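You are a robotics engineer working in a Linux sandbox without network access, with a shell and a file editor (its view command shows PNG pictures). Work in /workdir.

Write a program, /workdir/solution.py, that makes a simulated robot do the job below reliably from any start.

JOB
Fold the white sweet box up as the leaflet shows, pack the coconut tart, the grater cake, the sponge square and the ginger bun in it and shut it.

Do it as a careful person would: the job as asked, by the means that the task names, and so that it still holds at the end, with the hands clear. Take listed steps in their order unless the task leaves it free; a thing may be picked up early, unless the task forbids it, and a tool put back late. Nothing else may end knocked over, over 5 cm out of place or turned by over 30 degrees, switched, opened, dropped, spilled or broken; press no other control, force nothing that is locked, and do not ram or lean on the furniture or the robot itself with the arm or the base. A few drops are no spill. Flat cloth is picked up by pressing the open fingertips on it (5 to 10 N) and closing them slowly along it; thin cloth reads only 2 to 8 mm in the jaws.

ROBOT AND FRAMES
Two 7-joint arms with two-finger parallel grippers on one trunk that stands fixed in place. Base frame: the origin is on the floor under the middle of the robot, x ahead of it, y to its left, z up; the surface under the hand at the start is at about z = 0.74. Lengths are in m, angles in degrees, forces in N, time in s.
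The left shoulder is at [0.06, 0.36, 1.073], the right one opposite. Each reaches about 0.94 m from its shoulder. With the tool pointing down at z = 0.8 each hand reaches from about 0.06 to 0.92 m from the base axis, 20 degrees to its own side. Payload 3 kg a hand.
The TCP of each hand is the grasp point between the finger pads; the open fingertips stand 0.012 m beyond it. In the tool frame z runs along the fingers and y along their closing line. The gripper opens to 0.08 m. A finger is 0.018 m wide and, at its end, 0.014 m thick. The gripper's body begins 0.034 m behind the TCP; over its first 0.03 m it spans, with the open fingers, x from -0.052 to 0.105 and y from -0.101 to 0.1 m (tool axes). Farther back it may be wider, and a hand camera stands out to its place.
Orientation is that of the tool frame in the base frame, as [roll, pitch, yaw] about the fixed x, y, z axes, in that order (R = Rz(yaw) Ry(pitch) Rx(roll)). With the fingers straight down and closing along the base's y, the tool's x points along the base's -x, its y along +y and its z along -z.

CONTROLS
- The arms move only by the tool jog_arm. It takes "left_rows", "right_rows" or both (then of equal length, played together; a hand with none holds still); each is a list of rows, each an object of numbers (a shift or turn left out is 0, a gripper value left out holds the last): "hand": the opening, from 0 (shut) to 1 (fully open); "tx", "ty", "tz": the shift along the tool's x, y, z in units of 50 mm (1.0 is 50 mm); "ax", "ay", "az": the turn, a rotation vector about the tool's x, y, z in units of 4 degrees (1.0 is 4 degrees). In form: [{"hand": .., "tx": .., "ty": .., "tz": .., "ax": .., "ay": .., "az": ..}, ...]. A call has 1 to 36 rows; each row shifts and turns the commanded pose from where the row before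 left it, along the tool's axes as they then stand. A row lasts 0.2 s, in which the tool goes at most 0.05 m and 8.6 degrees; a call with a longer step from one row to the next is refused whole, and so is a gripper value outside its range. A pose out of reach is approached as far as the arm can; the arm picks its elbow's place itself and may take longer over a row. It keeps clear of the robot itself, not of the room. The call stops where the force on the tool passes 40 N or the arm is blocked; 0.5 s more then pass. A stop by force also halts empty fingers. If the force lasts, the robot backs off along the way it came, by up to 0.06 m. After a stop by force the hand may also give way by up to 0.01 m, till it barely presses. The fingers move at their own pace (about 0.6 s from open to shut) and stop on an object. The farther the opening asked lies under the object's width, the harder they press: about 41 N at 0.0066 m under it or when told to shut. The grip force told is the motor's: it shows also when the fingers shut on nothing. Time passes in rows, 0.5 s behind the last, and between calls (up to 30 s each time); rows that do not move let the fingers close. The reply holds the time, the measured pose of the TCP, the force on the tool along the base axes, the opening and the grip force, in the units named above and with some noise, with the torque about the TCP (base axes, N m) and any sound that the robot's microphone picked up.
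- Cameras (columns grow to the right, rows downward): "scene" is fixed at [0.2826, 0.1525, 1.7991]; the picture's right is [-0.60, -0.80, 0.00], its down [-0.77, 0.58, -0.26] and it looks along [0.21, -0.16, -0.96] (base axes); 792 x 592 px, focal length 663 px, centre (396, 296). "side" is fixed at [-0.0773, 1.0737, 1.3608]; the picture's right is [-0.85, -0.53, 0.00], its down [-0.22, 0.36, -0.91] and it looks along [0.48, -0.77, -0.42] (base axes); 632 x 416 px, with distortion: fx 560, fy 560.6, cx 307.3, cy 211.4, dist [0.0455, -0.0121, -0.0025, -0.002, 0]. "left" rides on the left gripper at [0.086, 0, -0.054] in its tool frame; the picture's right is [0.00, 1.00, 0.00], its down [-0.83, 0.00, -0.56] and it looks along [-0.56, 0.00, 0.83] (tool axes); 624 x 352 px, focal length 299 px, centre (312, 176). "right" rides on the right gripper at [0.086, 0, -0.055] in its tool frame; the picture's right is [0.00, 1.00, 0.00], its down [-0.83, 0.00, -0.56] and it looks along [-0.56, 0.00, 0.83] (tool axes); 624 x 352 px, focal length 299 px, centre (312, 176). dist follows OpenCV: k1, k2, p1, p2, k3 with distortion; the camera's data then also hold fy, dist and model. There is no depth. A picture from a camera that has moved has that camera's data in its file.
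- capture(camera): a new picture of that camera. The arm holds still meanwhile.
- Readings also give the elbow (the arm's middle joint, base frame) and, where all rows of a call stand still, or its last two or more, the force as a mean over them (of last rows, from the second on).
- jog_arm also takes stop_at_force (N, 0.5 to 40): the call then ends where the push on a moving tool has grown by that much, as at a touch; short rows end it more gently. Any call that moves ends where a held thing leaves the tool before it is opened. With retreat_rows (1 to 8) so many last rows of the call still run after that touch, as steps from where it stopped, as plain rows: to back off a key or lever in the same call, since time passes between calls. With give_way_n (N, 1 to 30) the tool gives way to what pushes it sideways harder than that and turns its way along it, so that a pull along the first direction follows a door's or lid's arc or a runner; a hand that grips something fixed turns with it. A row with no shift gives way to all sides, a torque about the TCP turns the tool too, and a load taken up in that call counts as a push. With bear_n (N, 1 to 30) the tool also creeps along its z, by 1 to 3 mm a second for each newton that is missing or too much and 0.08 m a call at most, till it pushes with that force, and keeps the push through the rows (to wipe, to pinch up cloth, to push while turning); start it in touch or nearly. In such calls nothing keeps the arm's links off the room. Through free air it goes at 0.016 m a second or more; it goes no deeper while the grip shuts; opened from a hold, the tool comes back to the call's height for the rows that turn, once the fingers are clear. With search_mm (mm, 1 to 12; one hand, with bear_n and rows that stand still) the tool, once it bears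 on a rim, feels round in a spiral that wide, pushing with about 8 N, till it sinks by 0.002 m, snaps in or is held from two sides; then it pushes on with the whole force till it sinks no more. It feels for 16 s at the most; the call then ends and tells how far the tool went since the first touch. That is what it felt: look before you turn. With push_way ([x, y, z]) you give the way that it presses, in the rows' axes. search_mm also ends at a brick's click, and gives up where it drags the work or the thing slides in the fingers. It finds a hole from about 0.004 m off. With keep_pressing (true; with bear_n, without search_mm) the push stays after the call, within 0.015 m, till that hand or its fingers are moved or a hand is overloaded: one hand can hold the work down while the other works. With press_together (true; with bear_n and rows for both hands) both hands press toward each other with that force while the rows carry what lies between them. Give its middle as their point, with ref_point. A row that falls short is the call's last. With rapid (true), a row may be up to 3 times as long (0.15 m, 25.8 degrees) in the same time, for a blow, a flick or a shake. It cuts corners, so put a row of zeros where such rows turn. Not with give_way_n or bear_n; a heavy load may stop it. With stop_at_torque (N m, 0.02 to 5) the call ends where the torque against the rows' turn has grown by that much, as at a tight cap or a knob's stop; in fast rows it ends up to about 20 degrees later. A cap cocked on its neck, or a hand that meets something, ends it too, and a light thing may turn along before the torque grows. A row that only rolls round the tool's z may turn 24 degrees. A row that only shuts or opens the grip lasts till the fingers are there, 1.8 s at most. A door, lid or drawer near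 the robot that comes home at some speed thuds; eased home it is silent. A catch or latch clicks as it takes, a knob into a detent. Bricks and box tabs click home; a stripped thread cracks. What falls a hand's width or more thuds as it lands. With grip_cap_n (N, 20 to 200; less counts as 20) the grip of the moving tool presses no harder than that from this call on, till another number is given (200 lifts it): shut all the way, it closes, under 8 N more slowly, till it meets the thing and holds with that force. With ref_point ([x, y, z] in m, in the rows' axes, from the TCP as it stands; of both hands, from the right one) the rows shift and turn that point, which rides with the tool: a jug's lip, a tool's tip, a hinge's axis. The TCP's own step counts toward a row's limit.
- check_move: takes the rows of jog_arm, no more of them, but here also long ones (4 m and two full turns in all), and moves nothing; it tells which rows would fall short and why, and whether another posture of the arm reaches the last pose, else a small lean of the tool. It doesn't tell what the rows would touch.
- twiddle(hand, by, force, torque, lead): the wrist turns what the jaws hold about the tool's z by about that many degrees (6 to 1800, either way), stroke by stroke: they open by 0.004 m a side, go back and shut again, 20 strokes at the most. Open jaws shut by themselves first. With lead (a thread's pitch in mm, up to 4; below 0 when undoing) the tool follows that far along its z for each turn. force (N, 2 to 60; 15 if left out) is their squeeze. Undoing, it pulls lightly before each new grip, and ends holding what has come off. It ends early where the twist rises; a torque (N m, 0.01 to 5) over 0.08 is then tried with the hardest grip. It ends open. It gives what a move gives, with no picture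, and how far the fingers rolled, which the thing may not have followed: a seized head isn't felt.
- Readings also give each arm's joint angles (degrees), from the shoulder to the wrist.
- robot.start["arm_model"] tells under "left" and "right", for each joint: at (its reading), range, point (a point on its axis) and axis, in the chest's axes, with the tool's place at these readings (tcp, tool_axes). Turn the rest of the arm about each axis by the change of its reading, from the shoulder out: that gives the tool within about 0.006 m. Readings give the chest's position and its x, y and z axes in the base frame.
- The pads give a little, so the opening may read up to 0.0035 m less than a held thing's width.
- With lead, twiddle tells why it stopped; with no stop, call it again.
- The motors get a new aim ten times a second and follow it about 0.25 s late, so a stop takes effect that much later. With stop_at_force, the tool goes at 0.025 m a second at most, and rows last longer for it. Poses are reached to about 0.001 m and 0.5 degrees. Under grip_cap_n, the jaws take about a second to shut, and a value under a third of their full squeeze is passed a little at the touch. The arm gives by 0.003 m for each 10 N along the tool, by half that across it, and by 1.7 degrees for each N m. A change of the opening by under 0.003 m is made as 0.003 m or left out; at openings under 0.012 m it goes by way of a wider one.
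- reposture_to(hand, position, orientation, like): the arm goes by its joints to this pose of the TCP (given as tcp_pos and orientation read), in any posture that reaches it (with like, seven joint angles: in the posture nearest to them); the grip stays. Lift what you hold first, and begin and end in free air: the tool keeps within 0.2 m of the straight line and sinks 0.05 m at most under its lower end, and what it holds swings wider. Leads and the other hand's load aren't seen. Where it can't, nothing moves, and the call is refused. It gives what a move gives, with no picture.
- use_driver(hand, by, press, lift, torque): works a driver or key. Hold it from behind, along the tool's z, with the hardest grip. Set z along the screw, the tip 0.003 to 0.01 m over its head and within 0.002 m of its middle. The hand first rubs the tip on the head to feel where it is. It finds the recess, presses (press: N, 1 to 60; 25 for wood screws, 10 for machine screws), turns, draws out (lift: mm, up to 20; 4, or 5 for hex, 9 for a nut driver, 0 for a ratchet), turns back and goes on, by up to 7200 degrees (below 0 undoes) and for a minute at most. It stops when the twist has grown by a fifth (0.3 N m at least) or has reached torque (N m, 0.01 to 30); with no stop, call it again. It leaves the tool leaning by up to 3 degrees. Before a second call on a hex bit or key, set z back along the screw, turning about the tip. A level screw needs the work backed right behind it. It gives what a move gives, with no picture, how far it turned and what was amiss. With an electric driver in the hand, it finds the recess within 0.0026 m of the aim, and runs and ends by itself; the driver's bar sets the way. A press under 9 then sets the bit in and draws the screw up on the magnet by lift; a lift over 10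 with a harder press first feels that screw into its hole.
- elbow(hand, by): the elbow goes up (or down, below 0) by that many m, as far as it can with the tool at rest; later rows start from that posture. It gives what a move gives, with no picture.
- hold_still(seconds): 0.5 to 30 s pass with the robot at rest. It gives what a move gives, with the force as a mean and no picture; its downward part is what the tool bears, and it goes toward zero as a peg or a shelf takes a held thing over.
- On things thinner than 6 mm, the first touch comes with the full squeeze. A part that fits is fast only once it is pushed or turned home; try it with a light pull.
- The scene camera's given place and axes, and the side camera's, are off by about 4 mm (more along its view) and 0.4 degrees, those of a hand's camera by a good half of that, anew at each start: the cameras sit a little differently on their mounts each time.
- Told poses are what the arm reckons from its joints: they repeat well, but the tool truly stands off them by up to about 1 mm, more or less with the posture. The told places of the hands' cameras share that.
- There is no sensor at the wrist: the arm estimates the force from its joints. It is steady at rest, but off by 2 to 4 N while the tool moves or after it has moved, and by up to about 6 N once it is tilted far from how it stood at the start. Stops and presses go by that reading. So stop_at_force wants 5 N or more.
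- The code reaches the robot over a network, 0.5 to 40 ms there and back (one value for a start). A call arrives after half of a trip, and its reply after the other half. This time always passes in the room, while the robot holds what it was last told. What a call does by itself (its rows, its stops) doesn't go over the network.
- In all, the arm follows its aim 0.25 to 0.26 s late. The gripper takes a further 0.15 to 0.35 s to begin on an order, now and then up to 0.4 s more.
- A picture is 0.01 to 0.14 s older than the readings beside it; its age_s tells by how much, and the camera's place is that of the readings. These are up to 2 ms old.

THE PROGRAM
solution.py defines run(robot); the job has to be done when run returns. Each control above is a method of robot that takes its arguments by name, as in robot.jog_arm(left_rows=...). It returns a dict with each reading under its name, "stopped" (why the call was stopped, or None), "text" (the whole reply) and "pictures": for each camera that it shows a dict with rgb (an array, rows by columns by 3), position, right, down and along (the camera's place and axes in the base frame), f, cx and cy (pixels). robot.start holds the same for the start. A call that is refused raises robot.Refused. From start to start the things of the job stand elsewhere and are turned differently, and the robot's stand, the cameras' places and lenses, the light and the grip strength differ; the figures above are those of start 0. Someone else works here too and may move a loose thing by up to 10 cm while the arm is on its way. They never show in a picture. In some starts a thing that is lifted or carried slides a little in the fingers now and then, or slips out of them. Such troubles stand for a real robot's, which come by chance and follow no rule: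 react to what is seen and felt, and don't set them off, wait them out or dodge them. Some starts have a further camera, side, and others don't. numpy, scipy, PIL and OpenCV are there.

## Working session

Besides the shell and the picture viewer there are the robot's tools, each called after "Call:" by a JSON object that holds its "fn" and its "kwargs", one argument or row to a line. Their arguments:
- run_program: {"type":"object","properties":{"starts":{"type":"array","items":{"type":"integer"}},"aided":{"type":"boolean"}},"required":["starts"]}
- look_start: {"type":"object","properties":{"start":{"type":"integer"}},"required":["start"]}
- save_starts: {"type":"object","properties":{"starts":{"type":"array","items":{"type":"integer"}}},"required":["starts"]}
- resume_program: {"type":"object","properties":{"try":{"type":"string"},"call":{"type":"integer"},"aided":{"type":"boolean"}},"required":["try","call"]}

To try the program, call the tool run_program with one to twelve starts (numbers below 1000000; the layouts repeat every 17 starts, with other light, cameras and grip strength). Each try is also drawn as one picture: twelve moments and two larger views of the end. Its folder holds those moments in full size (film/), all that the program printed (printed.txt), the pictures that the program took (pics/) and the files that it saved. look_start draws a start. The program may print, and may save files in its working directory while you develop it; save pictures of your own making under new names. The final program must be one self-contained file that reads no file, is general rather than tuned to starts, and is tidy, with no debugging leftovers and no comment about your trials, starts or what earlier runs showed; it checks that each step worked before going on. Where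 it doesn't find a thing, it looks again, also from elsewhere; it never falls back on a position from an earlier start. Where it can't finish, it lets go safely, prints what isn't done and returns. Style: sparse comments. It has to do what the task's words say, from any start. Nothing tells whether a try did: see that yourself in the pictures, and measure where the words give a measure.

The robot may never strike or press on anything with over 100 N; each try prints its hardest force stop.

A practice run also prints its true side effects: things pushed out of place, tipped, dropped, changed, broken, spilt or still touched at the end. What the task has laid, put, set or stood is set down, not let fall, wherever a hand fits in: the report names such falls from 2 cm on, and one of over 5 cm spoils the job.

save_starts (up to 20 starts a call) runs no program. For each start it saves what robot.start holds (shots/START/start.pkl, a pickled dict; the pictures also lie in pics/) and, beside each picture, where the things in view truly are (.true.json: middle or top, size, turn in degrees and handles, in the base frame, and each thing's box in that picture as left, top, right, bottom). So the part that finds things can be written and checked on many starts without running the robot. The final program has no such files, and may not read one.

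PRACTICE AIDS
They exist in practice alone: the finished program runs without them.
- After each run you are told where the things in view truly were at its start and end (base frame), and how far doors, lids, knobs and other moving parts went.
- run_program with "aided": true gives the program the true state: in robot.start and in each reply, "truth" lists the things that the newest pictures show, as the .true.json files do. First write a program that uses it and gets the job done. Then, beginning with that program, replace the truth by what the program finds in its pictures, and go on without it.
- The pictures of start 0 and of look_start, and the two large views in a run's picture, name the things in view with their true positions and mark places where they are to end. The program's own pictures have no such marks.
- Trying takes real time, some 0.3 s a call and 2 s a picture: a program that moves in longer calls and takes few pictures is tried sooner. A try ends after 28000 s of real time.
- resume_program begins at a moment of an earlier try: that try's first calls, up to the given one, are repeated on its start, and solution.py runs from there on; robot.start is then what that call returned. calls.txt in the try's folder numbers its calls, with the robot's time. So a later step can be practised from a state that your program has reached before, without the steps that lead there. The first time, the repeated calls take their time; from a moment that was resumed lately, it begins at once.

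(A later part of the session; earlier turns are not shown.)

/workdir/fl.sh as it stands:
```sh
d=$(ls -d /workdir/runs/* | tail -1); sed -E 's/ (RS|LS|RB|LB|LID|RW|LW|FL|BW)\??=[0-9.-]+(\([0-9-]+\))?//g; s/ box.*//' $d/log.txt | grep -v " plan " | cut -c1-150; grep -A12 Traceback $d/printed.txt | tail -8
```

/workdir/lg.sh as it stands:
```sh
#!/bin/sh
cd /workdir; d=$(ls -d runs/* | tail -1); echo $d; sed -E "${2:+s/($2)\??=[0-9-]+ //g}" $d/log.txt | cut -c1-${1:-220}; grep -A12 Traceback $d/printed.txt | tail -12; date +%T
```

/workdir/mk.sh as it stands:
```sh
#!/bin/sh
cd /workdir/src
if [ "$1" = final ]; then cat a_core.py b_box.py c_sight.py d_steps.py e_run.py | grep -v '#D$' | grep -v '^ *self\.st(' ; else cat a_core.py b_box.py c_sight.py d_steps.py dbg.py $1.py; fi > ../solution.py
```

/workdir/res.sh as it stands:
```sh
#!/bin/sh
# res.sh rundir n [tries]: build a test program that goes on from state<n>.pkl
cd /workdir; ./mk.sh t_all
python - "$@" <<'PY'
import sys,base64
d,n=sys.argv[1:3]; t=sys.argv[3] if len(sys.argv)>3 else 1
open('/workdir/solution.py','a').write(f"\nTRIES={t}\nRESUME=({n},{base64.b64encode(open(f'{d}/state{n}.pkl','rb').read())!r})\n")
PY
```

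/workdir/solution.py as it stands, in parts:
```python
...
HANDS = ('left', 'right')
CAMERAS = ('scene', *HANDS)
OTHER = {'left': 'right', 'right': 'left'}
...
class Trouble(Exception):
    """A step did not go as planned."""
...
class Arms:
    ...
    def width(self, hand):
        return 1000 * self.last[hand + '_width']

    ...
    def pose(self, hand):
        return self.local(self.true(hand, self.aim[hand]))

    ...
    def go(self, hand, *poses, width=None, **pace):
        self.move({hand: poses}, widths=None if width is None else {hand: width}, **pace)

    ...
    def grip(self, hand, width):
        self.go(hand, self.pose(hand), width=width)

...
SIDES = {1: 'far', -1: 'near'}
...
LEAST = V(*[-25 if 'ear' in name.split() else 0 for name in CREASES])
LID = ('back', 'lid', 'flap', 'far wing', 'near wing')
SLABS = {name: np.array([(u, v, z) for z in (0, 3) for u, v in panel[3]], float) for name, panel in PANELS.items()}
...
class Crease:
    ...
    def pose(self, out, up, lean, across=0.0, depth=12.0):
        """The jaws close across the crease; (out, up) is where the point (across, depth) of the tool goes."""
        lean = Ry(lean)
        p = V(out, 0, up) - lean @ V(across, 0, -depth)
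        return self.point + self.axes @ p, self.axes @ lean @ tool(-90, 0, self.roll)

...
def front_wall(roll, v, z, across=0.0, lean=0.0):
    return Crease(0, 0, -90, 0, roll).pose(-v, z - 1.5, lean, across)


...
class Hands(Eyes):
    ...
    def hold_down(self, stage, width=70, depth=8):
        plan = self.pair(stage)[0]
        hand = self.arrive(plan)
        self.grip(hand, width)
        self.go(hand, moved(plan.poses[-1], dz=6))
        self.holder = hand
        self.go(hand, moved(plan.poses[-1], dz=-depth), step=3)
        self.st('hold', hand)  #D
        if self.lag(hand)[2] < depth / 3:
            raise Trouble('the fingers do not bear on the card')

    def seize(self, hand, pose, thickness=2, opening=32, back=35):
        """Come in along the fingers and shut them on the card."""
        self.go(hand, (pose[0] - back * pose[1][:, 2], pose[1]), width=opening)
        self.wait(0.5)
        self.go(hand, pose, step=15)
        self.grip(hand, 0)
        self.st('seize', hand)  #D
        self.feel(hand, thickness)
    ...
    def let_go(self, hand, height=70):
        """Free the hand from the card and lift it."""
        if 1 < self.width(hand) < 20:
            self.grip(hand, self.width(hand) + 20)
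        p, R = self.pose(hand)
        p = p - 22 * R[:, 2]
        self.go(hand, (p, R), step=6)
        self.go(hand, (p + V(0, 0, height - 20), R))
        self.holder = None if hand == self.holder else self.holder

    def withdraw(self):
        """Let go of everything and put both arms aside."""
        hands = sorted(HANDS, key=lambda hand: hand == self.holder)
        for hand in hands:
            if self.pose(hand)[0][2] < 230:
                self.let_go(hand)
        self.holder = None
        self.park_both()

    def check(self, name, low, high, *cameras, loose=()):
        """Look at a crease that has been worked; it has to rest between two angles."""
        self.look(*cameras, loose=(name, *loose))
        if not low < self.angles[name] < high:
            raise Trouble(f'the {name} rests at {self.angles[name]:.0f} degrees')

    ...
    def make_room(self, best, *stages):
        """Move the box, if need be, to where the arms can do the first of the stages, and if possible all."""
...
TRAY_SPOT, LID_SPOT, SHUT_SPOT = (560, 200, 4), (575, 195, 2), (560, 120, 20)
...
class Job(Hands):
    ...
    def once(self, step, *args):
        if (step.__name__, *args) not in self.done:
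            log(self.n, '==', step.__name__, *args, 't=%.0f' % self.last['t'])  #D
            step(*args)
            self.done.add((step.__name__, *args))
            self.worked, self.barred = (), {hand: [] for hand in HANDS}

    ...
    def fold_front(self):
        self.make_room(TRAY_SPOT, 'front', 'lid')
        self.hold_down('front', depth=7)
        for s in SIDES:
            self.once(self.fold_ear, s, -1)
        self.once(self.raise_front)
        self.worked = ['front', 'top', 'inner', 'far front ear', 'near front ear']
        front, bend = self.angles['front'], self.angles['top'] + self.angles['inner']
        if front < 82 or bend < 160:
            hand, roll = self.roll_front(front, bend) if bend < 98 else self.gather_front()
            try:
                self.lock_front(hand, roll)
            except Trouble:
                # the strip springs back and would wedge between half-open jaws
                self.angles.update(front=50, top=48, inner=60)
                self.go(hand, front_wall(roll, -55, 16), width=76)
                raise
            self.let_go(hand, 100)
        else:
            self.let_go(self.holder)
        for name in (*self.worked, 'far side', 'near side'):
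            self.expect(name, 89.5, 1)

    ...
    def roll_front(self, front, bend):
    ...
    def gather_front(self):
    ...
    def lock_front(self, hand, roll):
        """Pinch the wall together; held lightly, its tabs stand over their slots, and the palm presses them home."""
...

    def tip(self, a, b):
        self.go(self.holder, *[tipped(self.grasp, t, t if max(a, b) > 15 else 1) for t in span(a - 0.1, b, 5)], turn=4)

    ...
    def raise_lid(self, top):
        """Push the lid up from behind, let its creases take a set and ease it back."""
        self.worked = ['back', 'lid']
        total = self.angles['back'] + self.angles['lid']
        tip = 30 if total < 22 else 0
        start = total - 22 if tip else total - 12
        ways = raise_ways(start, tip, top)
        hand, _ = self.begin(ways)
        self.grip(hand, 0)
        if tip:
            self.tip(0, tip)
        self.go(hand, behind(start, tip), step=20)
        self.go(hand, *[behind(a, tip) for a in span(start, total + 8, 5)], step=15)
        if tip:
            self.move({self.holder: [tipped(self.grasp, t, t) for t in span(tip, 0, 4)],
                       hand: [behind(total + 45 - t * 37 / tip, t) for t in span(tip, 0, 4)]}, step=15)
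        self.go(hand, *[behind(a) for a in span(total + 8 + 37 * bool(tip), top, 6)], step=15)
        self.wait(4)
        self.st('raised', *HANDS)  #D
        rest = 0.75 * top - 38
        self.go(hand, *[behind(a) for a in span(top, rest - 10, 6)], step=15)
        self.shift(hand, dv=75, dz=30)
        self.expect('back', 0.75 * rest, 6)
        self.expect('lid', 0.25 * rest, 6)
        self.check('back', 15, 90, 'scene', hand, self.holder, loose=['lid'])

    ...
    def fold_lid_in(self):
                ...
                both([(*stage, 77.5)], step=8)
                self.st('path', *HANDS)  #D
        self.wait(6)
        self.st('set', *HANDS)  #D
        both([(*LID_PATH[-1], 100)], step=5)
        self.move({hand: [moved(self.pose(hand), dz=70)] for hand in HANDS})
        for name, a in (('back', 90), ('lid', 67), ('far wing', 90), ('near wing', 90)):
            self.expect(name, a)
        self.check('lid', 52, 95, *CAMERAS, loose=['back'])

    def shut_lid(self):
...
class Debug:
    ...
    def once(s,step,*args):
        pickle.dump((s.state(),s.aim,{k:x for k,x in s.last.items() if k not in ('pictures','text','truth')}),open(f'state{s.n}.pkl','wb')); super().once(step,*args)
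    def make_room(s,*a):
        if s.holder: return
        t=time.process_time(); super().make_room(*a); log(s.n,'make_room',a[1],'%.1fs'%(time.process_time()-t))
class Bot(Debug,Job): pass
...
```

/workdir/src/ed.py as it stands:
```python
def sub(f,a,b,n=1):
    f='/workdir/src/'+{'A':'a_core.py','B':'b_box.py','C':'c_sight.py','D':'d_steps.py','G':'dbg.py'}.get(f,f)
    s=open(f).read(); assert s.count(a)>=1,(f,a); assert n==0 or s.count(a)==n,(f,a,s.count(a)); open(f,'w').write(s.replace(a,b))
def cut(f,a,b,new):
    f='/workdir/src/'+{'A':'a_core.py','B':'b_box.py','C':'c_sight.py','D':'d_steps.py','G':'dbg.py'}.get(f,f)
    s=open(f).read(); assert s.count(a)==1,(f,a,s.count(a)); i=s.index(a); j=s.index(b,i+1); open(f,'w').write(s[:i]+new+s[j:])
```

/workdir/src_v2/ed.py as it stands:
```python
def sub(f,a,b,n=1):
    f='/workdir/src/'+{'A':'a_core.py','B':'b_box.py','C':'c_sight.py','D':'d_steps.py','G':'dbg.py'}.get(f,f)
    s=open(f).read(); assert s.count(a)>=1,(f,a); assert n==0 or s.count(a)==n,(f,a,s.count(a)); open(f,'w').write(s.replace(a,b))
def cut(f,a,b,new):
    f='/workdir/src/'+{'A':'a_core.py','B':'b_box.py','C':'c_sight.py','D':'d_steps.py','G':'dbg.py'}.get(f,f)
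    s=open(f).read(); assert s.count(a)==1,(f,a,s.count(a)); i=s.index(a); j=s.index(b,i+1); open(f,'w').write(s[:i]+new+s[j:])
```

```bash
cd /workdir; PYTHONPATH=src python - <<'E'
from ed import *
cut('D',"        if front < 82 or bend < 160:\n","        for name in (*self.worked",'''        hand, roll = self.roll_front(front, bend) if front < 80 and bend < 98 else self.gather_front()
        try:
            self.lock_front(hand, roll)
        except Trouble:
            # the strip springs back and would wedge between half-open jaws
            self.angles.update(front=50, top=48, inner=60)
            self.grip(hand, 36)
            self.go(hand, front_wall(roll, -55, 16), width=76, step=8)
            raise
        self.let_go(hand, 100)
''')
E
./res.sh runs/130_start33 266 4; sed "s/shots={.*/shots={'pinched':2}/" inj2.txt >> solution.py
```

```text
(no output)
```

Call:
{"fn": "resume_program", "kwargs": {
  "try": "130_start33",
  "call": 266,
  "aided": true
}}

```text
start 33: the program ran to its end; ended at 556 s after 134 calls; force stops 0; side effects: none; picture: runs/144_start33/film.png
truly, at the start (base frame, m): white sweet box middle [0.609, 0.234, 0.741], turned -19.0 degrees; coconut tart middle [0.732, -0.286, 0.762], turned -14.0 degrees; white sweet box inside top [0.61, 0.236, 0.743], turned -19.0 degrees; grater cake middle [0.752, -0.207, 0.762], turned -10.0 degrees; sponge square middle [0.772, -0.127, 0.762], turned -19.0 degrees; ginger bun middle [0.792, -0.048, 0.762], turned -14.0 degrees; white sweet box back wall middle [0.646, 0.339, 0.741], turned to -0.0 degrees (shut 90.0, open 0.0); white sweet box left back ear middle [0.546, 0.373, 0.741], turned to 0.0 degrees (shut 90.0, open 0.0); white sweet box left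 side middle [0.509, 0.269, 0.741], turned to 0.0 degrees (shut 90.0, open 0.0); white sweet box right back ear middle [0.746, 0.304, 0.741], turned to 0.0 degrees (shut 90.0, open 0.0); white sweet box lid middle [0.681, 0.439, 0.741], turned to 0.0 degrees (shut 90.0, open 0.0); white sweet box right side middle [0.709, 0.199, 0.741], turned to 0.0 degrees (shut 90.0, open 0.0); white sweet box left lid wing middle [0.591, 0.474, 0.741], turned to 0.0 degrees (shut 90.0, open 0.0); white sweet box front wall middle [0.572, 0.129, 0.741], turned to -0.0 degrees (shut 90.0, open 0.0); white sweet box left front ear middle [0.472, 0.163, 0.741], turned to -0.0 degrees (shut 90.0, open 0.0); white sweet box right lid wing middle [0.772, 0.41, 0.741], turned to 0.0 degrees (shut 90.0, open 0.0)
truly, at the end (base frame, m): white sweet box middle [0.591, 0.201, 0.742], turned -8.0 degrees; coconut tart middle [0.732, -0.286, 0.762], turned -14.0 degrees; white sweet box inside top [0.591, 0.202, 0.743], turned -8.0 degrees; grater cake middle [0.752, -0.207, 0.762], turned -10.0 degrees; sponge square middle [0.772, -0.127, 0.762], turned -19.0 degrees; ginger bun middle [0.792, -0.048, 0.762], turned -14.0 degrees; white sweet box wall top middle [0.579, 0.118, 0.791], turned to 82.3 degrees (shut 90.0, open 0.0); white sweet box inner wall middle [0.58, 0.122, 0.767], turned to 96.7 degrees (shut 90.0, open 0.0); white sweet box front wall middle [0.579, 0.115, 0.766], turned to 89.5 degrees (shut 90.0, open 0.0); white sweet box back wall middle [0.607, 0.311, 0.742], turned to -0.0 degrees (shut 90.0, open 0.0); white sweet box right back ear middle [0.657, 0.277, 0.767], turned to 87.5 degrees (shut 90.0, open 0.0); white sweet box left back ear middle [0.549, 0.292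, 0.767], turned to 87.2 degrees (shut 90.0, open 0.0); white sweet box left front ear middle [0.527, 0.126, 0.767], turned to 89.6 degrees (shut 90.0, open 0.0); white sweet box right front ear middle [0.631, 0.111, 0.767], turned to 89.6 degrees (shut 90.0, open 0.0); white sweet box lid middle [0.622, 0.416, 0.741], turned to 0.0 degrees (shut 90.0, open 0.0); white sweet box left side middle [0.51, 0.213, 0.766], turned to 88.9 degrees (shut 90.0, open 0.0)
truly, parts that move: white sweet box back wall turns from 90 (shut) to 0 (open) degrees: -0 at the start, -1.4 to 2.1 on the way, -0 at the end; white sweet box left back ear turns from 90 (shut) to 0 (open) degrees: 0 at the start, 0 to 88.3 on the way, 87.2 at the end; white sweet box left side turns from 90 (shut) to 0 (open) degrees: 0 at the start, 0 to 90 on the way, 88.9 at the end; white sweet box right back ear turns from 90 (shut) to 0 (open) degrees: 0 at the start, 0 to 88.5 on the way, 87.5 at the end; white sweet box lid turns from 90 (shut) to 0 (open) degrees: 0 at the start, 0 to 0.7 on the way, 0 at the end; white sweet box right side turns from 90 (shut) to 0 (open) degrees: 0 at the start, 0 to 90 on the way, 88.9 at the end; white sweet box left lid wing turns from 90 (shut) to 0 (open) degrees: 0 at the start, 0 to 1.1 on the way, 1.1 at the end; white sweet box front wall turns from 90 (shut) to 0 (open) degrees: -0 at the start, -0.1 to 90.4 on the way, 89.5 at the end
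While rolling the front wall over: injected at pinched
```

```bash
cd /workdir; sh fl.sh | sed -n '/hooked/,$p' | grep -v " roll r"
```

```text
325 hooked r[ -1. -74.  30.] e[-0.7  0.4  0.8] w36.0/1 LF=90 FW=88 WT=96 IW=48 RF=90
330 pinched r[  1. -84.  29.] e[ 0.6 -0.2  0.9] w19.8/18 LF=90 FW=89 WT=87 IW=76 RF=90
334 pinched r[  0. -84.  24.] e[ 0.5 -0.2  0.8] w16.8/17 LF=90 FW=90 WT=75 IW=94 RF=90
336 TROUBLE injected at pinched
336 halt l[ -2. 135.  81.] e[ 0.2  0.  -0.4] w70.0/0 r[ -1. -56.  28.] e[-0.8 -0.7  0.2] w76.4/0 LF=86 FW=58 WT=58 IW=52 RF=86
341 repost left [-44.6  -5.1   9.5 125.2   1.   54.8 -35.8] [-35.  -5.   0. 125.   0.  55. -35.]
350 look slr d22 sh0.99 [630. 223.  -9.] err[ 0.2 -1.2  0.2] FW=51(50)~0.7 WT=59(56)~4.6 IW=46(50)~5.2 RF=60(84)~3.2 LF=60(84)~2.6 1.3s
350 == fold_front t=486
350 carry [630.2 222.8  -8.6] [592. 200.  -8.]
355 look ls d1 sh0.98 [631. 222.  -9.] err[ 0.8 -1.7  0.2] RF=62(84) LF=61(84) 0.5s
359 seize l[84. 40. 50.] e[0.2 0.4 0.4] w2.4/20 LF?=84 FW=50 WT=56 IW=50 RF=84
365 look ls d1 sh0.97 [591. 199.  -8.] err[ 0.4 -1.8 -0.1] WT=61(56) RF=63(80) LF=62(84) 0.5s
365 make_room front 5.2s
369 look ls d1 sh0.98 [591. 200.  -8.] err[ 0.  -1.  -0.2] IW=44(49) 0.5s
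372 hold l[  0. 129.  17.] e[ 0.1 -0.6  7.1] w70.2/0 LF=84 FW?=48 WT?=56 IW?=49 RF?=80
375 look rl d0 sh0.91 [591. 200.  -8.] err[-0.9 -0.6  0. ] IW=44(49) RF=62(80) LF=62(84) 0.3s
377 gather r[  0. -56.  60.] e[ 0.4 -0.9  0. ] w77.0/1 LF=89 FW=83 WT=50 IW=46 RF=88
378 gather r[  0. -64.  58.] e[ 0.4 -0.5 -0.1] w62.2/1 LF=88 FW=83 WT=50 IW=46 RF=88
379 gather r[  1. -70.  55.] e[ 0.9 -0.8  1. ] w51.6/10 LF=88 FW=80 WT=45 IW=59 RF=88
380 gather r[  1. -70.  50.] e[0.8 3.2 7.8] w47.6/16 LF=88 FW=82 WT=27 IW=89 RF=88
381 jog_arm TEXT [] STOP stopped in row 4 (right hand): the held thing left the tool; the commanded pose is now the measured one
382 hooked r[  0. -73.  29.] e[ 0.4  0.6 -0.4] w38.0/5 LF=89 FW=85 WT=52 IW=90 RF=89
387 pinched r[ -0. -83.  29.] e[-0.3  0.4  0.7] w9.2/19 LF=90 FW=90 WT=78 IW=102 RF=90
391 light r[ -0. -83.  25.] e[-0.4  0.4  0.7] w9.6/2 LF=90 FW=90 WT=79 IW=101 RF=90
392 jog_arm TEXT ['heard: click, click'] STOP None
395 palm r[  1. -82.  19.] e[0.8 1.  5.7] w9.6/2 LF=90 FW=90 WT=82 IW=98 RF=90
397 top r[  1. -81.  18.] e[0.8 2.2 6.5] w13.6/0 LF=91 FW=90 WT=82 IW=97 RF=90
400 == halt t=556
END t=556 pics 19
```

```bash
cd /workdir; PYTHONPATH=src python - <<'E'
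from ed import *
cut('D',"        self.holder = hand\n        self.once(self.fold_flap)","    def tip(",'''        self.holder = hand
        try:
            self.once(self.fold_flap)
            for s in SIDES:
                self.once(self.fold_wing, s)
            self.raise_lid(100)
        except Trouble:
            self.let_go(OTHER[hand])
            self.go(hand, self.grasp, step=8, turn=4)
            raise
        self.let_go(hand)

''')
sub('D','''        """Free the hand from the card and lift it."""
''','''        """Free the hand from the card and lift it."""
        if self.pose(hand)[0][2] > 230:
            return
''')
sub('D','''        hands = sorted(HANDS, key=lambda hand: hand == self.holder)
        for hand in hands:
            if self.pose(hand)[0][2] < 230:
                self.let_go(hand)
''','''        for hand in sorted(HANDS, key=lambda hand: hand == self.holder):
            self.let_go(hand)
''')
sub('D','''        self.worked = ['back', 'lid']
        self.make_room(SHUT_SPOT, 'shut')
''','''        self.worked = ['back', 'lid', *WINGS]
        self.make_room(SHUT_SPOT, 'shut')
''')
sub('D','''        self.check('lid', 52, 95, *CAMERAS, loose=['back'])
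''','''        self.check('lid', 52, 95, *CAMERAS, loose=['back', *WINGS])
''')
sub('B',"LID = ('back', 'lid', 'flap', 'far wing', 'near wing')","WINGS = ('far wing', 'near wing')\nLID = ('back', 'lid', 'flap', *WINGS)")
E
./res.sh runs/130_start33 379 4; cat >> solution.py <<'E'
_st=Bot.st; shots={'seize':2,'back up':1,'122':1,'half':1,'bent':2,'raised':1,'squeezed':1,'path':3}
def st(s,tag,*h):
    _st(s,tag,*h)
    if tag in shots:
        shots[tag]-=1
        if shots[tag]==0: raise Trouble('injected at '+tag)
Bot.st=st
TRIES=5
E
```

```text
(no output)
```

Call:
{"fn": "resume_program", "kwargs": {
  "try": "130_start33",
  "call": 379,
  "aided": true
}}

```text
start 33: the program ran to its end; ended at 609 s after 58 calls; force stops 0; side effects: sweet box flap is still touched; picture: runs/145_start33/film.png
truly, at the start (base frame, m): white sweet box middle [0.609, 0.234, 0.741], turned -19.0 degrees; coconut tart middle [0.732, -0.286, 0.762], turned -14.0 degrees; white sweet box inside top [0.61, 0.236, 0.743], turned -19.0 degrees; grater cake middle [0.752, -0.207, 0.762], turned -10.0 degrees; sponge square middle [0.772, -0.127, 0.762], turned -19.0 degrees; ginger bun middle [0.792, -0.048, 0.762], turned -14.0 degrees; white sweet box back wall middle [0.646, 0.339, 0.741], turned to -0.0 degrees (shut 90.0, open 0.0); white sweet box left back ear middle [0.546, 0.373, 0.741], turned to 0.0 degrees (shut 90.0, open 0.0); white sweet box left side middle [0.509, 0.269, 0.741], turned to 0.0 degrees (shut 90.0, open 0.0); white sweet box right back ear middle [0.746, 0.304, 0.741], turned to 0.0 degrees (shut 90.0, open 0.0); white sweet box lid middle [0.681, 0.439, 0.741], turned to 0.0 degrees (shut 90.0, open 0.0); white sweet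 box right side middle [0.709, 0.199, 0.741], turned to 0.0 degrees (shut 90.0, open 0.0); white sweet box left lid wing middle [0.591, 0.474, 0.741], turned to 0.0 degrees (shut 90.0, open 0.0); white sweet box front wall middle [0.572, 0.129, 0.741], turned to -0.0 degrees (shut 90.0, open 0.0); white sweet box left front ear middle [0.472, 0.163, 0.741], turned to -0.0 degrees (shut 90.0, open 0.0); white sweet box right lid wing middle [0.772, 0.41, 0.741], turned to 0.0 degrees (shut 90.0, open 0.0)
truly, at the end (base frame, m): white sweet box middle [0.513, 0.483, 0.802], turned 0.0 degrees; coconut tart middle [0.732, -0.286, 0.762], turned -14.0 degrees; white sweet box inside top [0.513, 0.483, 0.805], turned 0.0 degrees; grater cake middle [0.752, -0.207, 0.762], turned -10.0 degrees; sponge square middle [0.772, -0.127, 0.762], turned -19.0 degrees; ginger bun middle [0.792, -0.048, 0.762], turned -14.0 degrees; white sweet box lid flap middle [0.503, 0.666, 1.056], turned to 34.8 degrees (shut 90.0, open 0.0); white sweet box lid middle [0.507, 0.622, 0.968], turned to 7.6 degrees (shut 90.0, open 0.0); white sweet box left lid wing middle [0.411, 0.624, 0.967], turned to 1.0 degrees (shut 90.0, open 0.0); white sweet box right lid wing middle [0.602, 0.623, 0.975], turned to 1.0 degrees (shut 90.0, open 0.0); white sweet box back wall middle [0.51, 0.562, 0.881], turned to 6.0 degrees (shut 90.0, open 0.0); white sweet box left back ear middle [0.456, 0.528, 0.876], turned to 87.3 degrees (shut 90.0, open 0.0); white sweet box right back ear middle [0.564, 0.527, 0.881], turned to 87.5 degrees (shut 90.0, open 0.0); white sweet box left side middle [0.43, 0.467, 0.817], turned to 89.6 degrees (shut 90.0, open 0.0); white sweet box right side middle [0.594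, 0.466, 0.824], turned to 89.5 degrees (shut 90.0, open 0.0); white sweet box inner wall middle [0.514, 0.408, 0.766], turned to 97.2 degrees (shut 90.0, open 0.0)
truly, parts that move: white sweet box back wall turns from 90 (shut) to 0 (open) degrees: -0 at the start, -0.4 to 7.7 on the way, 6 at the end; white sweet box left back ear turns from 90 (shut) to 0 (open) degrees: 0 at the start, 0 to 88.3 on the way, 87.3 at the end; white sweet box left side turns from 90 (shut) to 0 (open) degrees: 0 at the start, 0 to 90 on the way, 89.6 at the end; white sweet box right back ear turns from 90 (shut) to 0 (open) degrees: 0 at the start, 0 to 88.5 on the way, 87.5 at the end; white sweet box lid turns from 90 (shut) to 0 (open) degrees: 0 at the start, -1.2 to 9.8 on the way, 7.6 at the end; white sweet box right side turns from 90 (shut) to 0 (open) degrees: 0 at the start, 0 to 89.8 on the way, 89.5 at the end; white sweet box left lid wing turns from 90 (shut) to 0 (open) degrees: 0 at the start, 0 to 1.1 on the way, 1 at the end; white sweet box front wall turns from 90 (shut) to 0 (open) degrees: -0 at the start, -0.1 to 90.5 on the way, 89.5 at the end
While folding the back wall, the flap and the wings: injected at seize
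While folding the back wall, the flap and the wings: the box does not look as it should
While folding the back wall, the flap and the wings: the box does not look as it should
While folding the back wall, the flap and the wings: the box does not look as it should
While folding the back wall, the flap and the wings: the box does not look as it should
Not done: folding the back wall, the flap and the wings; bending the lid; packing the coconut tart; packing the grater cake; packing the sponge square; packing the ginger bun; tucking the wings in; shutting the lid
```

```bash
cd /workdir; ./lg.sh 150 'RS|LS|RB|LB|RF|LF|FW|WT|IW' | grep -E "TROUBLE|look sl|FAILED|==|TEXT|END|halt|Trace|Error" | sed -E 's/ box.*//; s/e\[[^]]*\]//g' | cut -c1-140
```

```text
379 == fold_lid_parts t=511
386 == fold_flap t=517
395 TROUBLE injected at seize
395 halt l[ -0. 282. 228.]  w2.6/20 r[  0. -82.  42.]  w16.2/19 LID=5 FL=-12 LW=1.1
408 LOOK FAILED sh0.10 [628. 199.  -9.] err[ 113.3 -285.6   -8.8] WT=90(82) BW=0(6)~1.5 LID=0(8)~3.5 FL=0(35)~13.6
408 TROUBLE the
408 halt l[-200.  442.  336.]  w2.6/20 r[-89. -64. 298.]  w36.2/0 BW=6 LID=8 FL=35 LW=1.0 RW=1.0
417 LOOK FAILED sh0.09 [628. 199.  -9.] err[ 114.3 -283.6   -8.6] WT=90(82) BW=0(6)~3.0 LID=0(8)~5.4 FL=0(35)~14.2
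417 TROUBLE the
417 halt l[-199.  440.  335.]  w2.6/20 r[-88. -67. 298.]  w36.2/0 BW=6 LID=8 FL=35 LW=1.0 RW=1.0
426 LOOK FAILED sh0.07 [628. 199.  -9.] err[ 114.3 -283.6   -8.8] WT=90(82) BW=0(6)~2.5 LID=0(8)~4.7 FL=0(35)~12.5
426 TROUBLE the
426 halt l[-199.  440.  335.]  w2.6/20 r[-88. -66. 298.]  w36.2/0 BW=6 LID=8 FL=35 LW=1.0 RW=1.0
435 LOOK FAILED sh0.06 [628. 199.  -9.] err[ 115.3 -282.6   -8.6] WT=90(82) BW=0(6)~4.0 LID=0(7)~6.5 FL=0(35)~13.6
435 TROUBLE the
435 halt l[-199.  440.  335.]  w2.6/20 r[-88. -67. 299.]  w36.2/0 BW=6 LID=7 FL=35 LW=1.0 RW=1.0
END t=609 pics 16
```

```bash
cd /workdir; PYTHONPATH=src python - <<'E'
from ed import *
sub('D','''        if self.pose(hand)[0][2] > 230:
            return
        if 1 < self.width(hand) < 20:
            self.grip(hand, self.width(hand) + 20)
''','''        if 1 < self.width(hand) < 20:
            self.grip(hand, self.width(hand) + 20)
        elif self.pose(hand)[0][2] > 280:
            return
''')
E
cat > inj3.txt <<'E'
_st=Bot.st; shots={'seize':2,'back up':1,'122':1,'half':1,'bent':2,'raised':1,'squeezed':1,'path':3}
def st(s,tag,*h):
    _st(s,tag,*h)
    if tag in shots:
        shots[tag]-=1
        if shots[tag]==0: raise Trouble('injected at '+tag)
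Bot.st=st
TRIES=5
E
./res.sh runs/130_start33 379 4; cat inj3.txt >> solution.py
cat > tl.sh <<'E'
cd /workdir; ./lg.sh 170 "${1:-RS|LS|RB|LB|RF|LF|FW|WT|IW}" | grep -E "TROUBLE|look slr|FAILED|==|TEXT|END|Trace|Error" | sed -E 's/ box.*//; s/e\[[^]]*\]//g' | cut -c1-160
E
```

```text
(no output)
```

Call:
{"fn": "resume_program", "kwargs": {
  "try": "130_start33",
  "call": 379,
  "aided": true
}}

```text
start 33: the program ran to its end; ended at 1397 s after 595 calls; force stops 0; side effects: none; picture: runs/146_start33/film.png
truly, at the start (base frame, m): white sweet box middle [0.609, 0.234, 0.741], turned -19.0 degrees; coconut tart middle [0.732, -0.286, 0.762], turned -14.0 degrees; white sweet box inside top [0.61, 0.236, 0.743], turned -19.0 degrees; grater cake middle [0.752, -0.207, 0.762], turned -10.0 degrees; sponge square middle [0.772, -0.127, 0.762], turned -19.0 degrees; ginger bun middle [0.792, -0.048, 0.762], turned -14.0 degrees; white sweet box back wall middle [0.646, 0.339, 0.741], turned to -0.0 degrees (shut 90.0, open 0.0); white sweet box left back ear middle [0.546, 0.373, 0.741], turned to 0.0 degrees (shut 90.0, open 0.0); white sweet box left side middle [0.509, 0.269, 0.741], turned to 0.0 degrees (shut 90.0, open 0.0); white sweet box right back ear middle [0.746, 0.304, 0.741], turned to 0.0 degrees (shut 90.0, open 0.0); white sweet box lid middle [0.681, 0.439, 0.741], turned to 0.0 degrees (shut 90.0, open 0.0); white sweet box right side middle [0.709, 0.199, 0.741], turned to 0.0 degrees (shut 90.0, open 0.0); white sweet box left lid wing middle [0.591, 0.474, 0.741], turned to 0.0 degrees (shut 90.0, open 0.0); white sweet box front wall middle [0.572, 0.129, 0.741], turned to -0.0 degrees (shut 90.0,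 open 0.0); white sweet box left front ear middle [0.472, 0.163, 0.741], turned to -0.0 degrees (shut 90.0, open 0.0); white sweet box right lid wing middle [0.772, 0.41, 0.741], turned to 0.0 degrees (shut 90.0, open 0.0)
truly, at the end (base frame, m): white sweet box middle [0.604, 0.108, 0.741], turned 9.0 degrees; coconut tart middle [0.633, 0.148, 0.753], turned 40.0 degrees; white sweet box inside top [0.604, 0.109, 0.743], turned 9.0 degrees; grater cake middle [0.563, 0.139, 0.753], turned 144.0 degrees
truly, parts that move: white sweet box back wall turns from 90 (shut) to 0 (open) degrees: -0 at the start, -11.4 to 90.6 on the way, 90.5 at the end; white sweet box left back ear turns from 90 (shut) to 0 (open) degrees: 0 at the start, 0 to 90 on the way, 90 at the end; white sweet box left side turns from 90 (shut) to 0 (open) degrees: 0 at the start, 0 to 89.7 on the way, 89.3 at the end; white sweet box right back ear turns from 90 (shut) to 0 (open) degrees: 0 at the start, 0 to 90 on the way, 90 at the end; white sweet box lid turns from 90 (shut) to 0 (open) degrees: 0 at the start, -5.6 to 91.1 on the way, 91.1 at the end; white sweet box right side turns from 90 (shut) to 0 (open) degrees: 0 at the start, 0 to 89.6 on the way, 89.3 at the end; white sweet box left lid wing turns from 90 (shut) to 0 (open) degrees: 0 at the start, 0 to 121.1 on the way, 87.8 at the end; white sweet box front wall turns from 90 (shut) to 0 (open) degrees: -0 at the start, -0 to 90.5 on the way, 89.5 at the end
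While folding the back wall, the flap and the wings: injected at seize
While folding the back wall, the flap and the wings: injected at back up
While folding the back wall, the flap and the wings: injected at 122
While folding the back wall, the flap and the wings: injected at half
While folding the back wall, the flap and the wings: injected at bent
While folding the back wall, the flap and the wings: injected at raised
While tucking the wings in: injected at squeezed
While tucking the wings in: injected at path
Done.
```

```bash
sh /workdir/tl.sh
```

```text
379 == fold_lid_parts t=511
386 == fold_flap t=517
398 TROUBLE injected at seize
411 look slr d1 sh0.99 [628. 199.  -9.] err[-0.3 -0.1  0.1] WT=90(81) IW=90(98) BW=1(-0)~1.2 LID=0~1.5 FL=2(0)~1.6 0.9s
411 == fold_lid_parts t=554
418 == fold_flap t=566
432 TROUBLE injected at back up
445 look slr d1 sh0.99 [627. 199.  -9.] err[ 0.2  0.6 -0.1] WT=90(82) IW=90(97) BW=23(23)~1.1 LID=0~1.5 FL=4(1)~2.8 0.9s
445 == fold_lid_parts t=606
452 == fold_flap t=618
469 TROUBLE injected at 122
485 look slr d1 sh0.99 [627. 198.  -9.] err[-0.2 -0.1  0.2] WT=90(81) IW=90(98) BW=9(9)~1.2 LID=0~1.5 FL=60(62)~1.1 0.9s
485 == fold_lid_parts t=668
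492 == fold_flap t=680
514 == fold_wing 1 t=718
525 TROUBLE injected at half
540 look slr d1 sh0.99 [627. 195.  -9.] err[-0.6 -0.4 -0.1] WT=90(82) IW=90(98) RW=1~1.3 0.6s
540 == fold_lid_parts t=757
547 == fold_wing 1 t=768
565 == fold_wing -1 t=795
582 TROUBLE injected at bent
597 look slr d1 sh0.99 [626. 193.  -9.] err[-0.7 -0.2  0. ] WT=90(82) IW=90(98) LW=71(69)~0.8 0.6s
597 == fold_lid_parts t=844
604 == fold_wing -1 t=855
636 TROUBLE injected at raised
651 look slr d1 sh0.99 [625. 191.  -9.] err[ 0.2 -0.7  0.2] WT=90(82) IW=90(97) BW=30(30)~1.1 LID=0~1.6 0.7s
651 == fold_lid_parts t=933
671 look slr d1 sh0.96 [626. 192.  -8.] err[ 0.6 -0.4  0.1] WT=90(82) IW=90(98) BW=36~4.7 LID=4(-0)~6.2 FL=96(100) 1.1s
674 == bend_lid t=973
693 look slr d1 sh0.98 [626. 192.  -8.] err[-0.3  0.2 -0.2] WT=90(82) IW=90(98) BW=47~1.0 LID=19(20)~1.1 FL=96(100) 1.0s
708 == pack coconut tart t=1022
742 == pack grater cake t=1062
781 == pack sponge square t=1106
798 jog_arm TEXT [] STOP stopped in row 1 (right hand): the held thing left the tool; the commanded pose is now the measured one
818 jog_arm TEXT [] STOP stopped in row 3 (right hand): the held thing left the tool; the commanded pose is now the measured one
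822 == pack ginger bun t=1155
843 jog_arm TEXT [] STOP stopped in row 1 (right hand): the held thing left the tool; the commanded pose is now the measured one
858 == fold_lid_in t=1196
865 look slr d2 sh0.99 [591. 118.   8.] err[ 0.5 -0.1 -0.1] WT=90(82) IW=90(97) BW=41(43)~1.2 LID=21(20)~1.4 1.0s
874 look slr d0 sh0.99 [591. 118.   8.] err[ 0.1 -0.2  0.1] WT=90(82) 0.6s
877 TROUBLE injected at squeezed
891 look slr d5 sh0.99 [595. 118.   7.] err[ 0.2  0.2 -0.2] WT=90(82) IW=90(97) BW=42~0.8 LID=19(19)~0.9 RW=69(69)~1.1 LW=71(71)~0.8 0.8s
891 == fold_lid_in t=1253
897 look slr d1 sh0.99 [596. 118.   7.] err[ 0.8  0.  -0.3] WT=90(82) IW=90(97) BW=42(43)~1.2 LID=19(19)~1.4 1.0s
906 look slr d1 sh0.99 [595. 118.   7.] err[ 0.2 -0.  -0.2] WT=90(82) 0.6s
912 TROUBLE injected at path
927 look slr d12 sh0.99 [604. 111.   9.] err[-0.2 -0.8 -0.2] WT=90(82) IW=90(97) BW=39~0.8 LID=18(18)~0.9 RW=69(68)~1.1 LW=72(71)~0.8 1.2s
927 == fold_lid_in t=1315
933 look slr d0 sh0.99 [604. 111.   9.] err[ 0.1 -0.8 -0.4] WT=90(82) IW=90(97) BW=38(39)~1.3 LID=19(18)~1.4 1.1s
942 look slr d0 sh0.99 [604. 111.   9.] err[-0.4 -0.8 -0.3] WT=90(82) 0.6s
957 look slr d4 sh0.98 [604. 108.   9.] err[ 0.  -0.3 -0.2] WT=90(82) IW=90(97) BW=90(90)~0.5 LID=74(73)~1.2 RW=88(87)~14.8 LB=85(90) LW=90(87)~15.0 1.5s
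957 == shut_lid t=1367
END t=1397 pics 123
```

```bash
cd /workdir; PYTHONPATH=src python - <<'E'
from ed import *
sub('D','''        self.check('lid', 52, 95, *CAMERAS, loose=['back', *WINGS])
''','''        self.check('lid', 52, 95, *CAMERAS, loose=['back', *WINGS])
        if min(self.angles[name] for name in WINGS) < 76:
            raise Trouble('a wing is outside its wall')
''')
E
./mk.sh t_all; sed "s/shots={.*/shots={'stroke':1,'shut':1,'bent':1,'tilt':1,'flip':3,'over':1,'ear':1,'seize':7,'prelude':3,'front up':1,'rim':1,'flat':1,'raised':2,'placed':2,'set':1,'pressed':1}/" inj3.txt >> solution.py
```

```text
(no output)
```

Call:
{"fn": "run_program", "kwargs": {
  "starts": [56,57],
  "aided": true
}}

```text
start 56: the program ran to its end; ended at 731 s after 487 calls; force stops 0; side effects: none; picture: runs/147_start56/film.png
truly, at the start (base frame, m): white sweet box middle [0.615, 0.233, 0.741], turned -31.0 degrees; coconut tart middle [0.789, -0.263, 0.762], turned 23.0 degrees; white sweet box inside top [0.616, 0.235, 0.743], turned -31.0 degrees; grater cake middle [0.757, -0.187, 0.762], turned 27.0 degrees; sponge square middle [0.725, -0.112, 0.762], turned 18.0 degrees; ginger bun middle [0.693, -0.036, 0.762], turned 23.0 degrees; white sweet box left side middle [0.524, 0.288, 0.741], turned to 0.0 degrees (shut 90.0, open 0.0); white sweet box left back ear middle [0.581, 0.383, 0.741], turned to 0.0 degrees (shut 90.0, open 0.0); white sweet box left front ear middle [0.466, 0.191, 0.741], turned to -0.0 degrees (shut 90.0, open 0.0); white sweet box back wall middle [0.672, 0.329, 0.741], turned to -0.0 degrees (shut 90.0, open 0.0); white sweet box front wall middle [0.558, 0.138, 0.741], turned to -0.0 degrees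 (shut 90.0, open 0.0); white sweet box wall top middle [0.544, 0.114, 0.741], turned to -0.0 degrees (shut 90.0, open 0.0); white sweet box right side middle [0.706, 0.179, 0.741], turned to 0.0 degrees (shut 90.0, open 0.0); white sweet box inner wall middle [0.53, 0.09, 0.741], turned to 0.0 degrees (shut 90.0, open 0.0); white sweet box right back ear middle [0.763, 0.274, 0.741], turned to 0.0 degrees (shut 90.0, open 0.0); white sweet box right front ear middle [0.648, 0.082, 0.741], turned to -0.0 degrees (shut 90.0, open 0.0)
truly, at the end (base frame, m): white sweet box middle [0.56, 0.205, 0.742], turned 4.0 degrees; coconut tart middle [0.789, -0.263, 0.762], turned 23.0 degrees; white sweet box inside top [0.56, 0.207, 0.743], turned 4.0 degrees; grater cake middle [0.757, -0.187, 0.762], turned 27.0 degrees; sponge square middle [0.725, -0.112, 0.762], turned 18.0 degrees; ginger bun middle [0.693, -0.036, 0.762], turned 23.0 degrees; white sweet box lid flap middle [0.538, 0.523, 0.742], turned to 0.0 degrees (shut 90.0, open 0.0); white sweet box lid middle [0.545, 0.422, 0.741], turned to 0.0 degrees (shut 90.0, open 0.0); white sweet box left lid wing middle [0.449, 0.419, 0.742], turned to 1.2 degrees (shut 90.0, open 0.0); white sweet box right lid wing middle [0.641, 0.432, 0.742], turned to 0.6 degrees (shut 90.0, open 0.0)
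truly, parts that move: white sweet box left side turns from 90 (shut) to 0 (open) degrees: 0 at the start, -0.1 to 151 on the way, 85.2 at the end; white sweet box left back ear turns from 90 (shut) to 0 (open) degrees: 0 at the start, -38.1 to 154.8 on the way, 88.2 at the end; white sweet box left front ear turns from 90 (shut) to 0 (open) degrees: -0 at the start, -37.7 to 1.4 on the way, -15.8 at the end; white sweet box back wall turns from 90 (shut) to 0 (open) degrees: -0 at the start, -0.6 to 4.8 on the way, -0 at the end; white sweet box front wall turns from 90 (shut) to 0 (open) degrees: -0 at the start, -1.6 to 1.1 on the way, -0.1 at the end; white sweet box wall top turns from 90 (shut) to 0 (open) degrees: -0 at the start, -0.1 to 0.7 on the way, 0.1 at the end; white sweet box right side turns from 90 (shut) to 0 (open) degrees: 0 at the start, 0 to 150.4 on the way, 73 at the end; white sweet box inner wall turns from 90 (shut) to 0 (open) degrees: 0 at the start, 0 to 0.7 on the way, 0.1 at the end
While folding the far side: injected at stroke
While folding the far side: injected at shut
While folding the far side: injected at bent
While folding the near side: injected at tilt
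While folding the near side: injected at flip
While folding the back ears: injected at over
While folding the back ears: injected at ear
While rolling the front wall over: no posture reaches the work
While rolling the front wall over: no posture reaches the work
While rolling the front wall over: no posture reaches the work
While rolling the front wall over: no posture reaches the work
While rolling the front wall over: no posture reaches the work
Not done: rolling the front wall over; folding the back wall, the flap and the wings; bending the lid; packing the coconut tart; packing the grater cake; packing the sponge square; packing the ginger bun; tucking the wings in; shutting the lid

start 57: the program ran to its end; ended at 1648 s after 1122 calls; force stops 1, the hardest at 40 N; side effects: none; picture: runs/147_start57/film.png
truly, at the start (base frame, m): white sweet box middle [0.603, 0.341, 0.741], turned 6.0 degrees; coconut tart middle [0.766, 0.051, 0.762], turned 108.0 degrees; white sweet box inside top [0.603, 0.343, 0.743], turned 6.0 degrees; grater cake middle [0.688, 0.026, 0.762], turned 112.0 degrees; sponge square middle [0.61, 0.0, 0.762], turned 103.0 degrees; ginger bun middle [0.532, -0.026, 0.762], turned 108.0 degrees; white sweet box left back ear middle [0.487, 0.441, 0.741], turned to 0.0 degrees (shut 90.0, open 0.0); white sweet box back wall middle [0.592, 0.452, 0.741], turned to -0.0 degrees (shut 90.0, open 0.0); white sweet box left side middle [0.498, 0.33, 0.741], turned to 0.0 degrees (shut 90.0, open 0.0); white sweet box left lid wing middle [0.485, 0.551, 0.741], turned to 0.0 degrees (shut 90.0, open 0.0); white sweet box lid middle [0.581, 0.557, 0.741], turned to 0.0 degrees (shut 90.0, open 0.0); white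 sweet box right back ear middle [0.697, 0.462, 0.741], turned to 0.0 degrees (shut 90.0, open 0.0); white sweet box right side middle [0.709, 0.352, 0.741], turned to 0.0 degrees (shut 90.0, open 0.0); white sweet box left front ear middle [0.509, 0.219, 0.741], turned to -0.0 degrees (shut 90.0, open 0.0); white sweet box front wall middle [0.615, 0.231, 0.741], turned to -0.0 degrees (shut 90.0, open 0.0); white sweet box wall top middle [0.618, 0.203, 0.741], turned to -0.0 degrees (shut 90.0, open 0.0)
truly, at the end (base frame, m): white sweet box middle [0.562, 0.151, 0.741], turned 21.0 degrees; coconut tart middle [0.581, 0.198, 0.753], turned 174.0 degrees; white sweet box inside top [0.561, 0.153, 0.743], turned 21.0 degrees; grater cake middle [0.516, 0.173, 0.753], turned -114.0 degrees; sponge square middle [0.606, 0.133, 0.753], turned -114.0 degrees; ginger bun middle [0.543, 0.108, 0.753], turned 174.0 degrees
truly, parts that move: white sweet box left back ear turns from 90 (shut) to 0 (open) degrees: 0 at the start, -36.1 to 154.8 on the way, 90 at the end; white sweet box back wall turns from 90 (shut) to 0 (open) degrees: -0 at the start, -0.5 to 90.5 on the way, 90.5 at the end; white sweet box left side turns from 90 (shut) to 0 (open) degrees: 0 at the start, -0.1 to 150.4 on the way, 89.4 at the end; white sweet box left lid wing turns from 90 (shut) to 0 (open) degrees: 0 at the start, 0 to 121.2 on the way, 87.8 at the end; white sweet box lid turns from 90 (shut) to 0 (open) degrees: 0 at the start, -5.6 to 91.6 on the way, 91.6 at the end; white sweet box right back ear turns from 90 (shut) to 0 (open) degrees: 0 at the start, -33 to 154.7 on the way, 91.3 at the end; white sweet box right side turns from 90 (shut) to 0 (open) degrees: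 0 at the start, 0 to 149.5 on the way, 89.5 at the end; white sweet box left front ear turns from 90 (shut) to 0 (open) degrees: -0 at the start, -35.7 to 107.8 on the way, 89.6 at the end
While folding the far side: injected at stroke
While folding the far side: injected at shut
While folding the far side: injected at bent
While folding the near side: injected at tilt
While folding the near side: injected at flip
While folding the back ears: injected at over
While folding the back ears: injected at ear
While rolling the front wall over: injected at seize
While rolling the front wall over: injected at front up
While rolling the front wall over: stopped in row 1 (right hand): the force on the tool passed its limit at 40 N (the readings are from after the stop); the commanded pose is now the measured one
While folding the back wall, the flap and the wings: injected at flat
While bending the lid: injected at rim
While bending the lid: injected at raised
While packing the grater cake: injected at placed
While tucking the wings in: injected at set
While shutting the lid: injected at pressed
Done.
```

```bash
cd /workdir; ls; cat mk.sh; wc -l src/*.py; ls runs | tail -5
```

```text
dev
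fl.sh
inj2.txt
inj3.txt
lg.sh
mk.sh
pics
res.sh
runs
shots
solution.py
src
src_v1
src_v2
start0
sum.sh
tl.sh
world.pkl
x.sh
#!/bin/sh
cd /workdir/src
if [ "$1" = final ]; then cat a_core.py b_box.py c_sight.py d_steps.py e_run.py | grep -v '#D$' | grep -v '^ *self\.st(' ; else cat a_core.py b_box.py c_sight.py d_steps.py dbg.py $1.py; fi > ../solution.py
   466 src/a_core.py
    84 src/b_box.py
   401 src/c_sight.py
    38 src/cal.py
    46 src/cal2.py
    51 src/chain.py
     6 src/cr.py
  1086 src/d_steps.py
    79 src/dbg.py
     4 src/e_run.py
     6 src/ed.py
     8 src/ends.py
    21 src/es.py
    11 src/inj.py
    49 src/off.py
    15 src/plan_pic.py
    37 src/sim.py
    10 src/sv.py
    17 src/t_all.py
     9 src/t_survey.py
    19 src/t_x.py
    26 src/t_x_grip.py
    14 src/vl.py
    16 src/vs.py
  2519 total
144_start33
145_start33
146_start33
147_start56
147_start57
```

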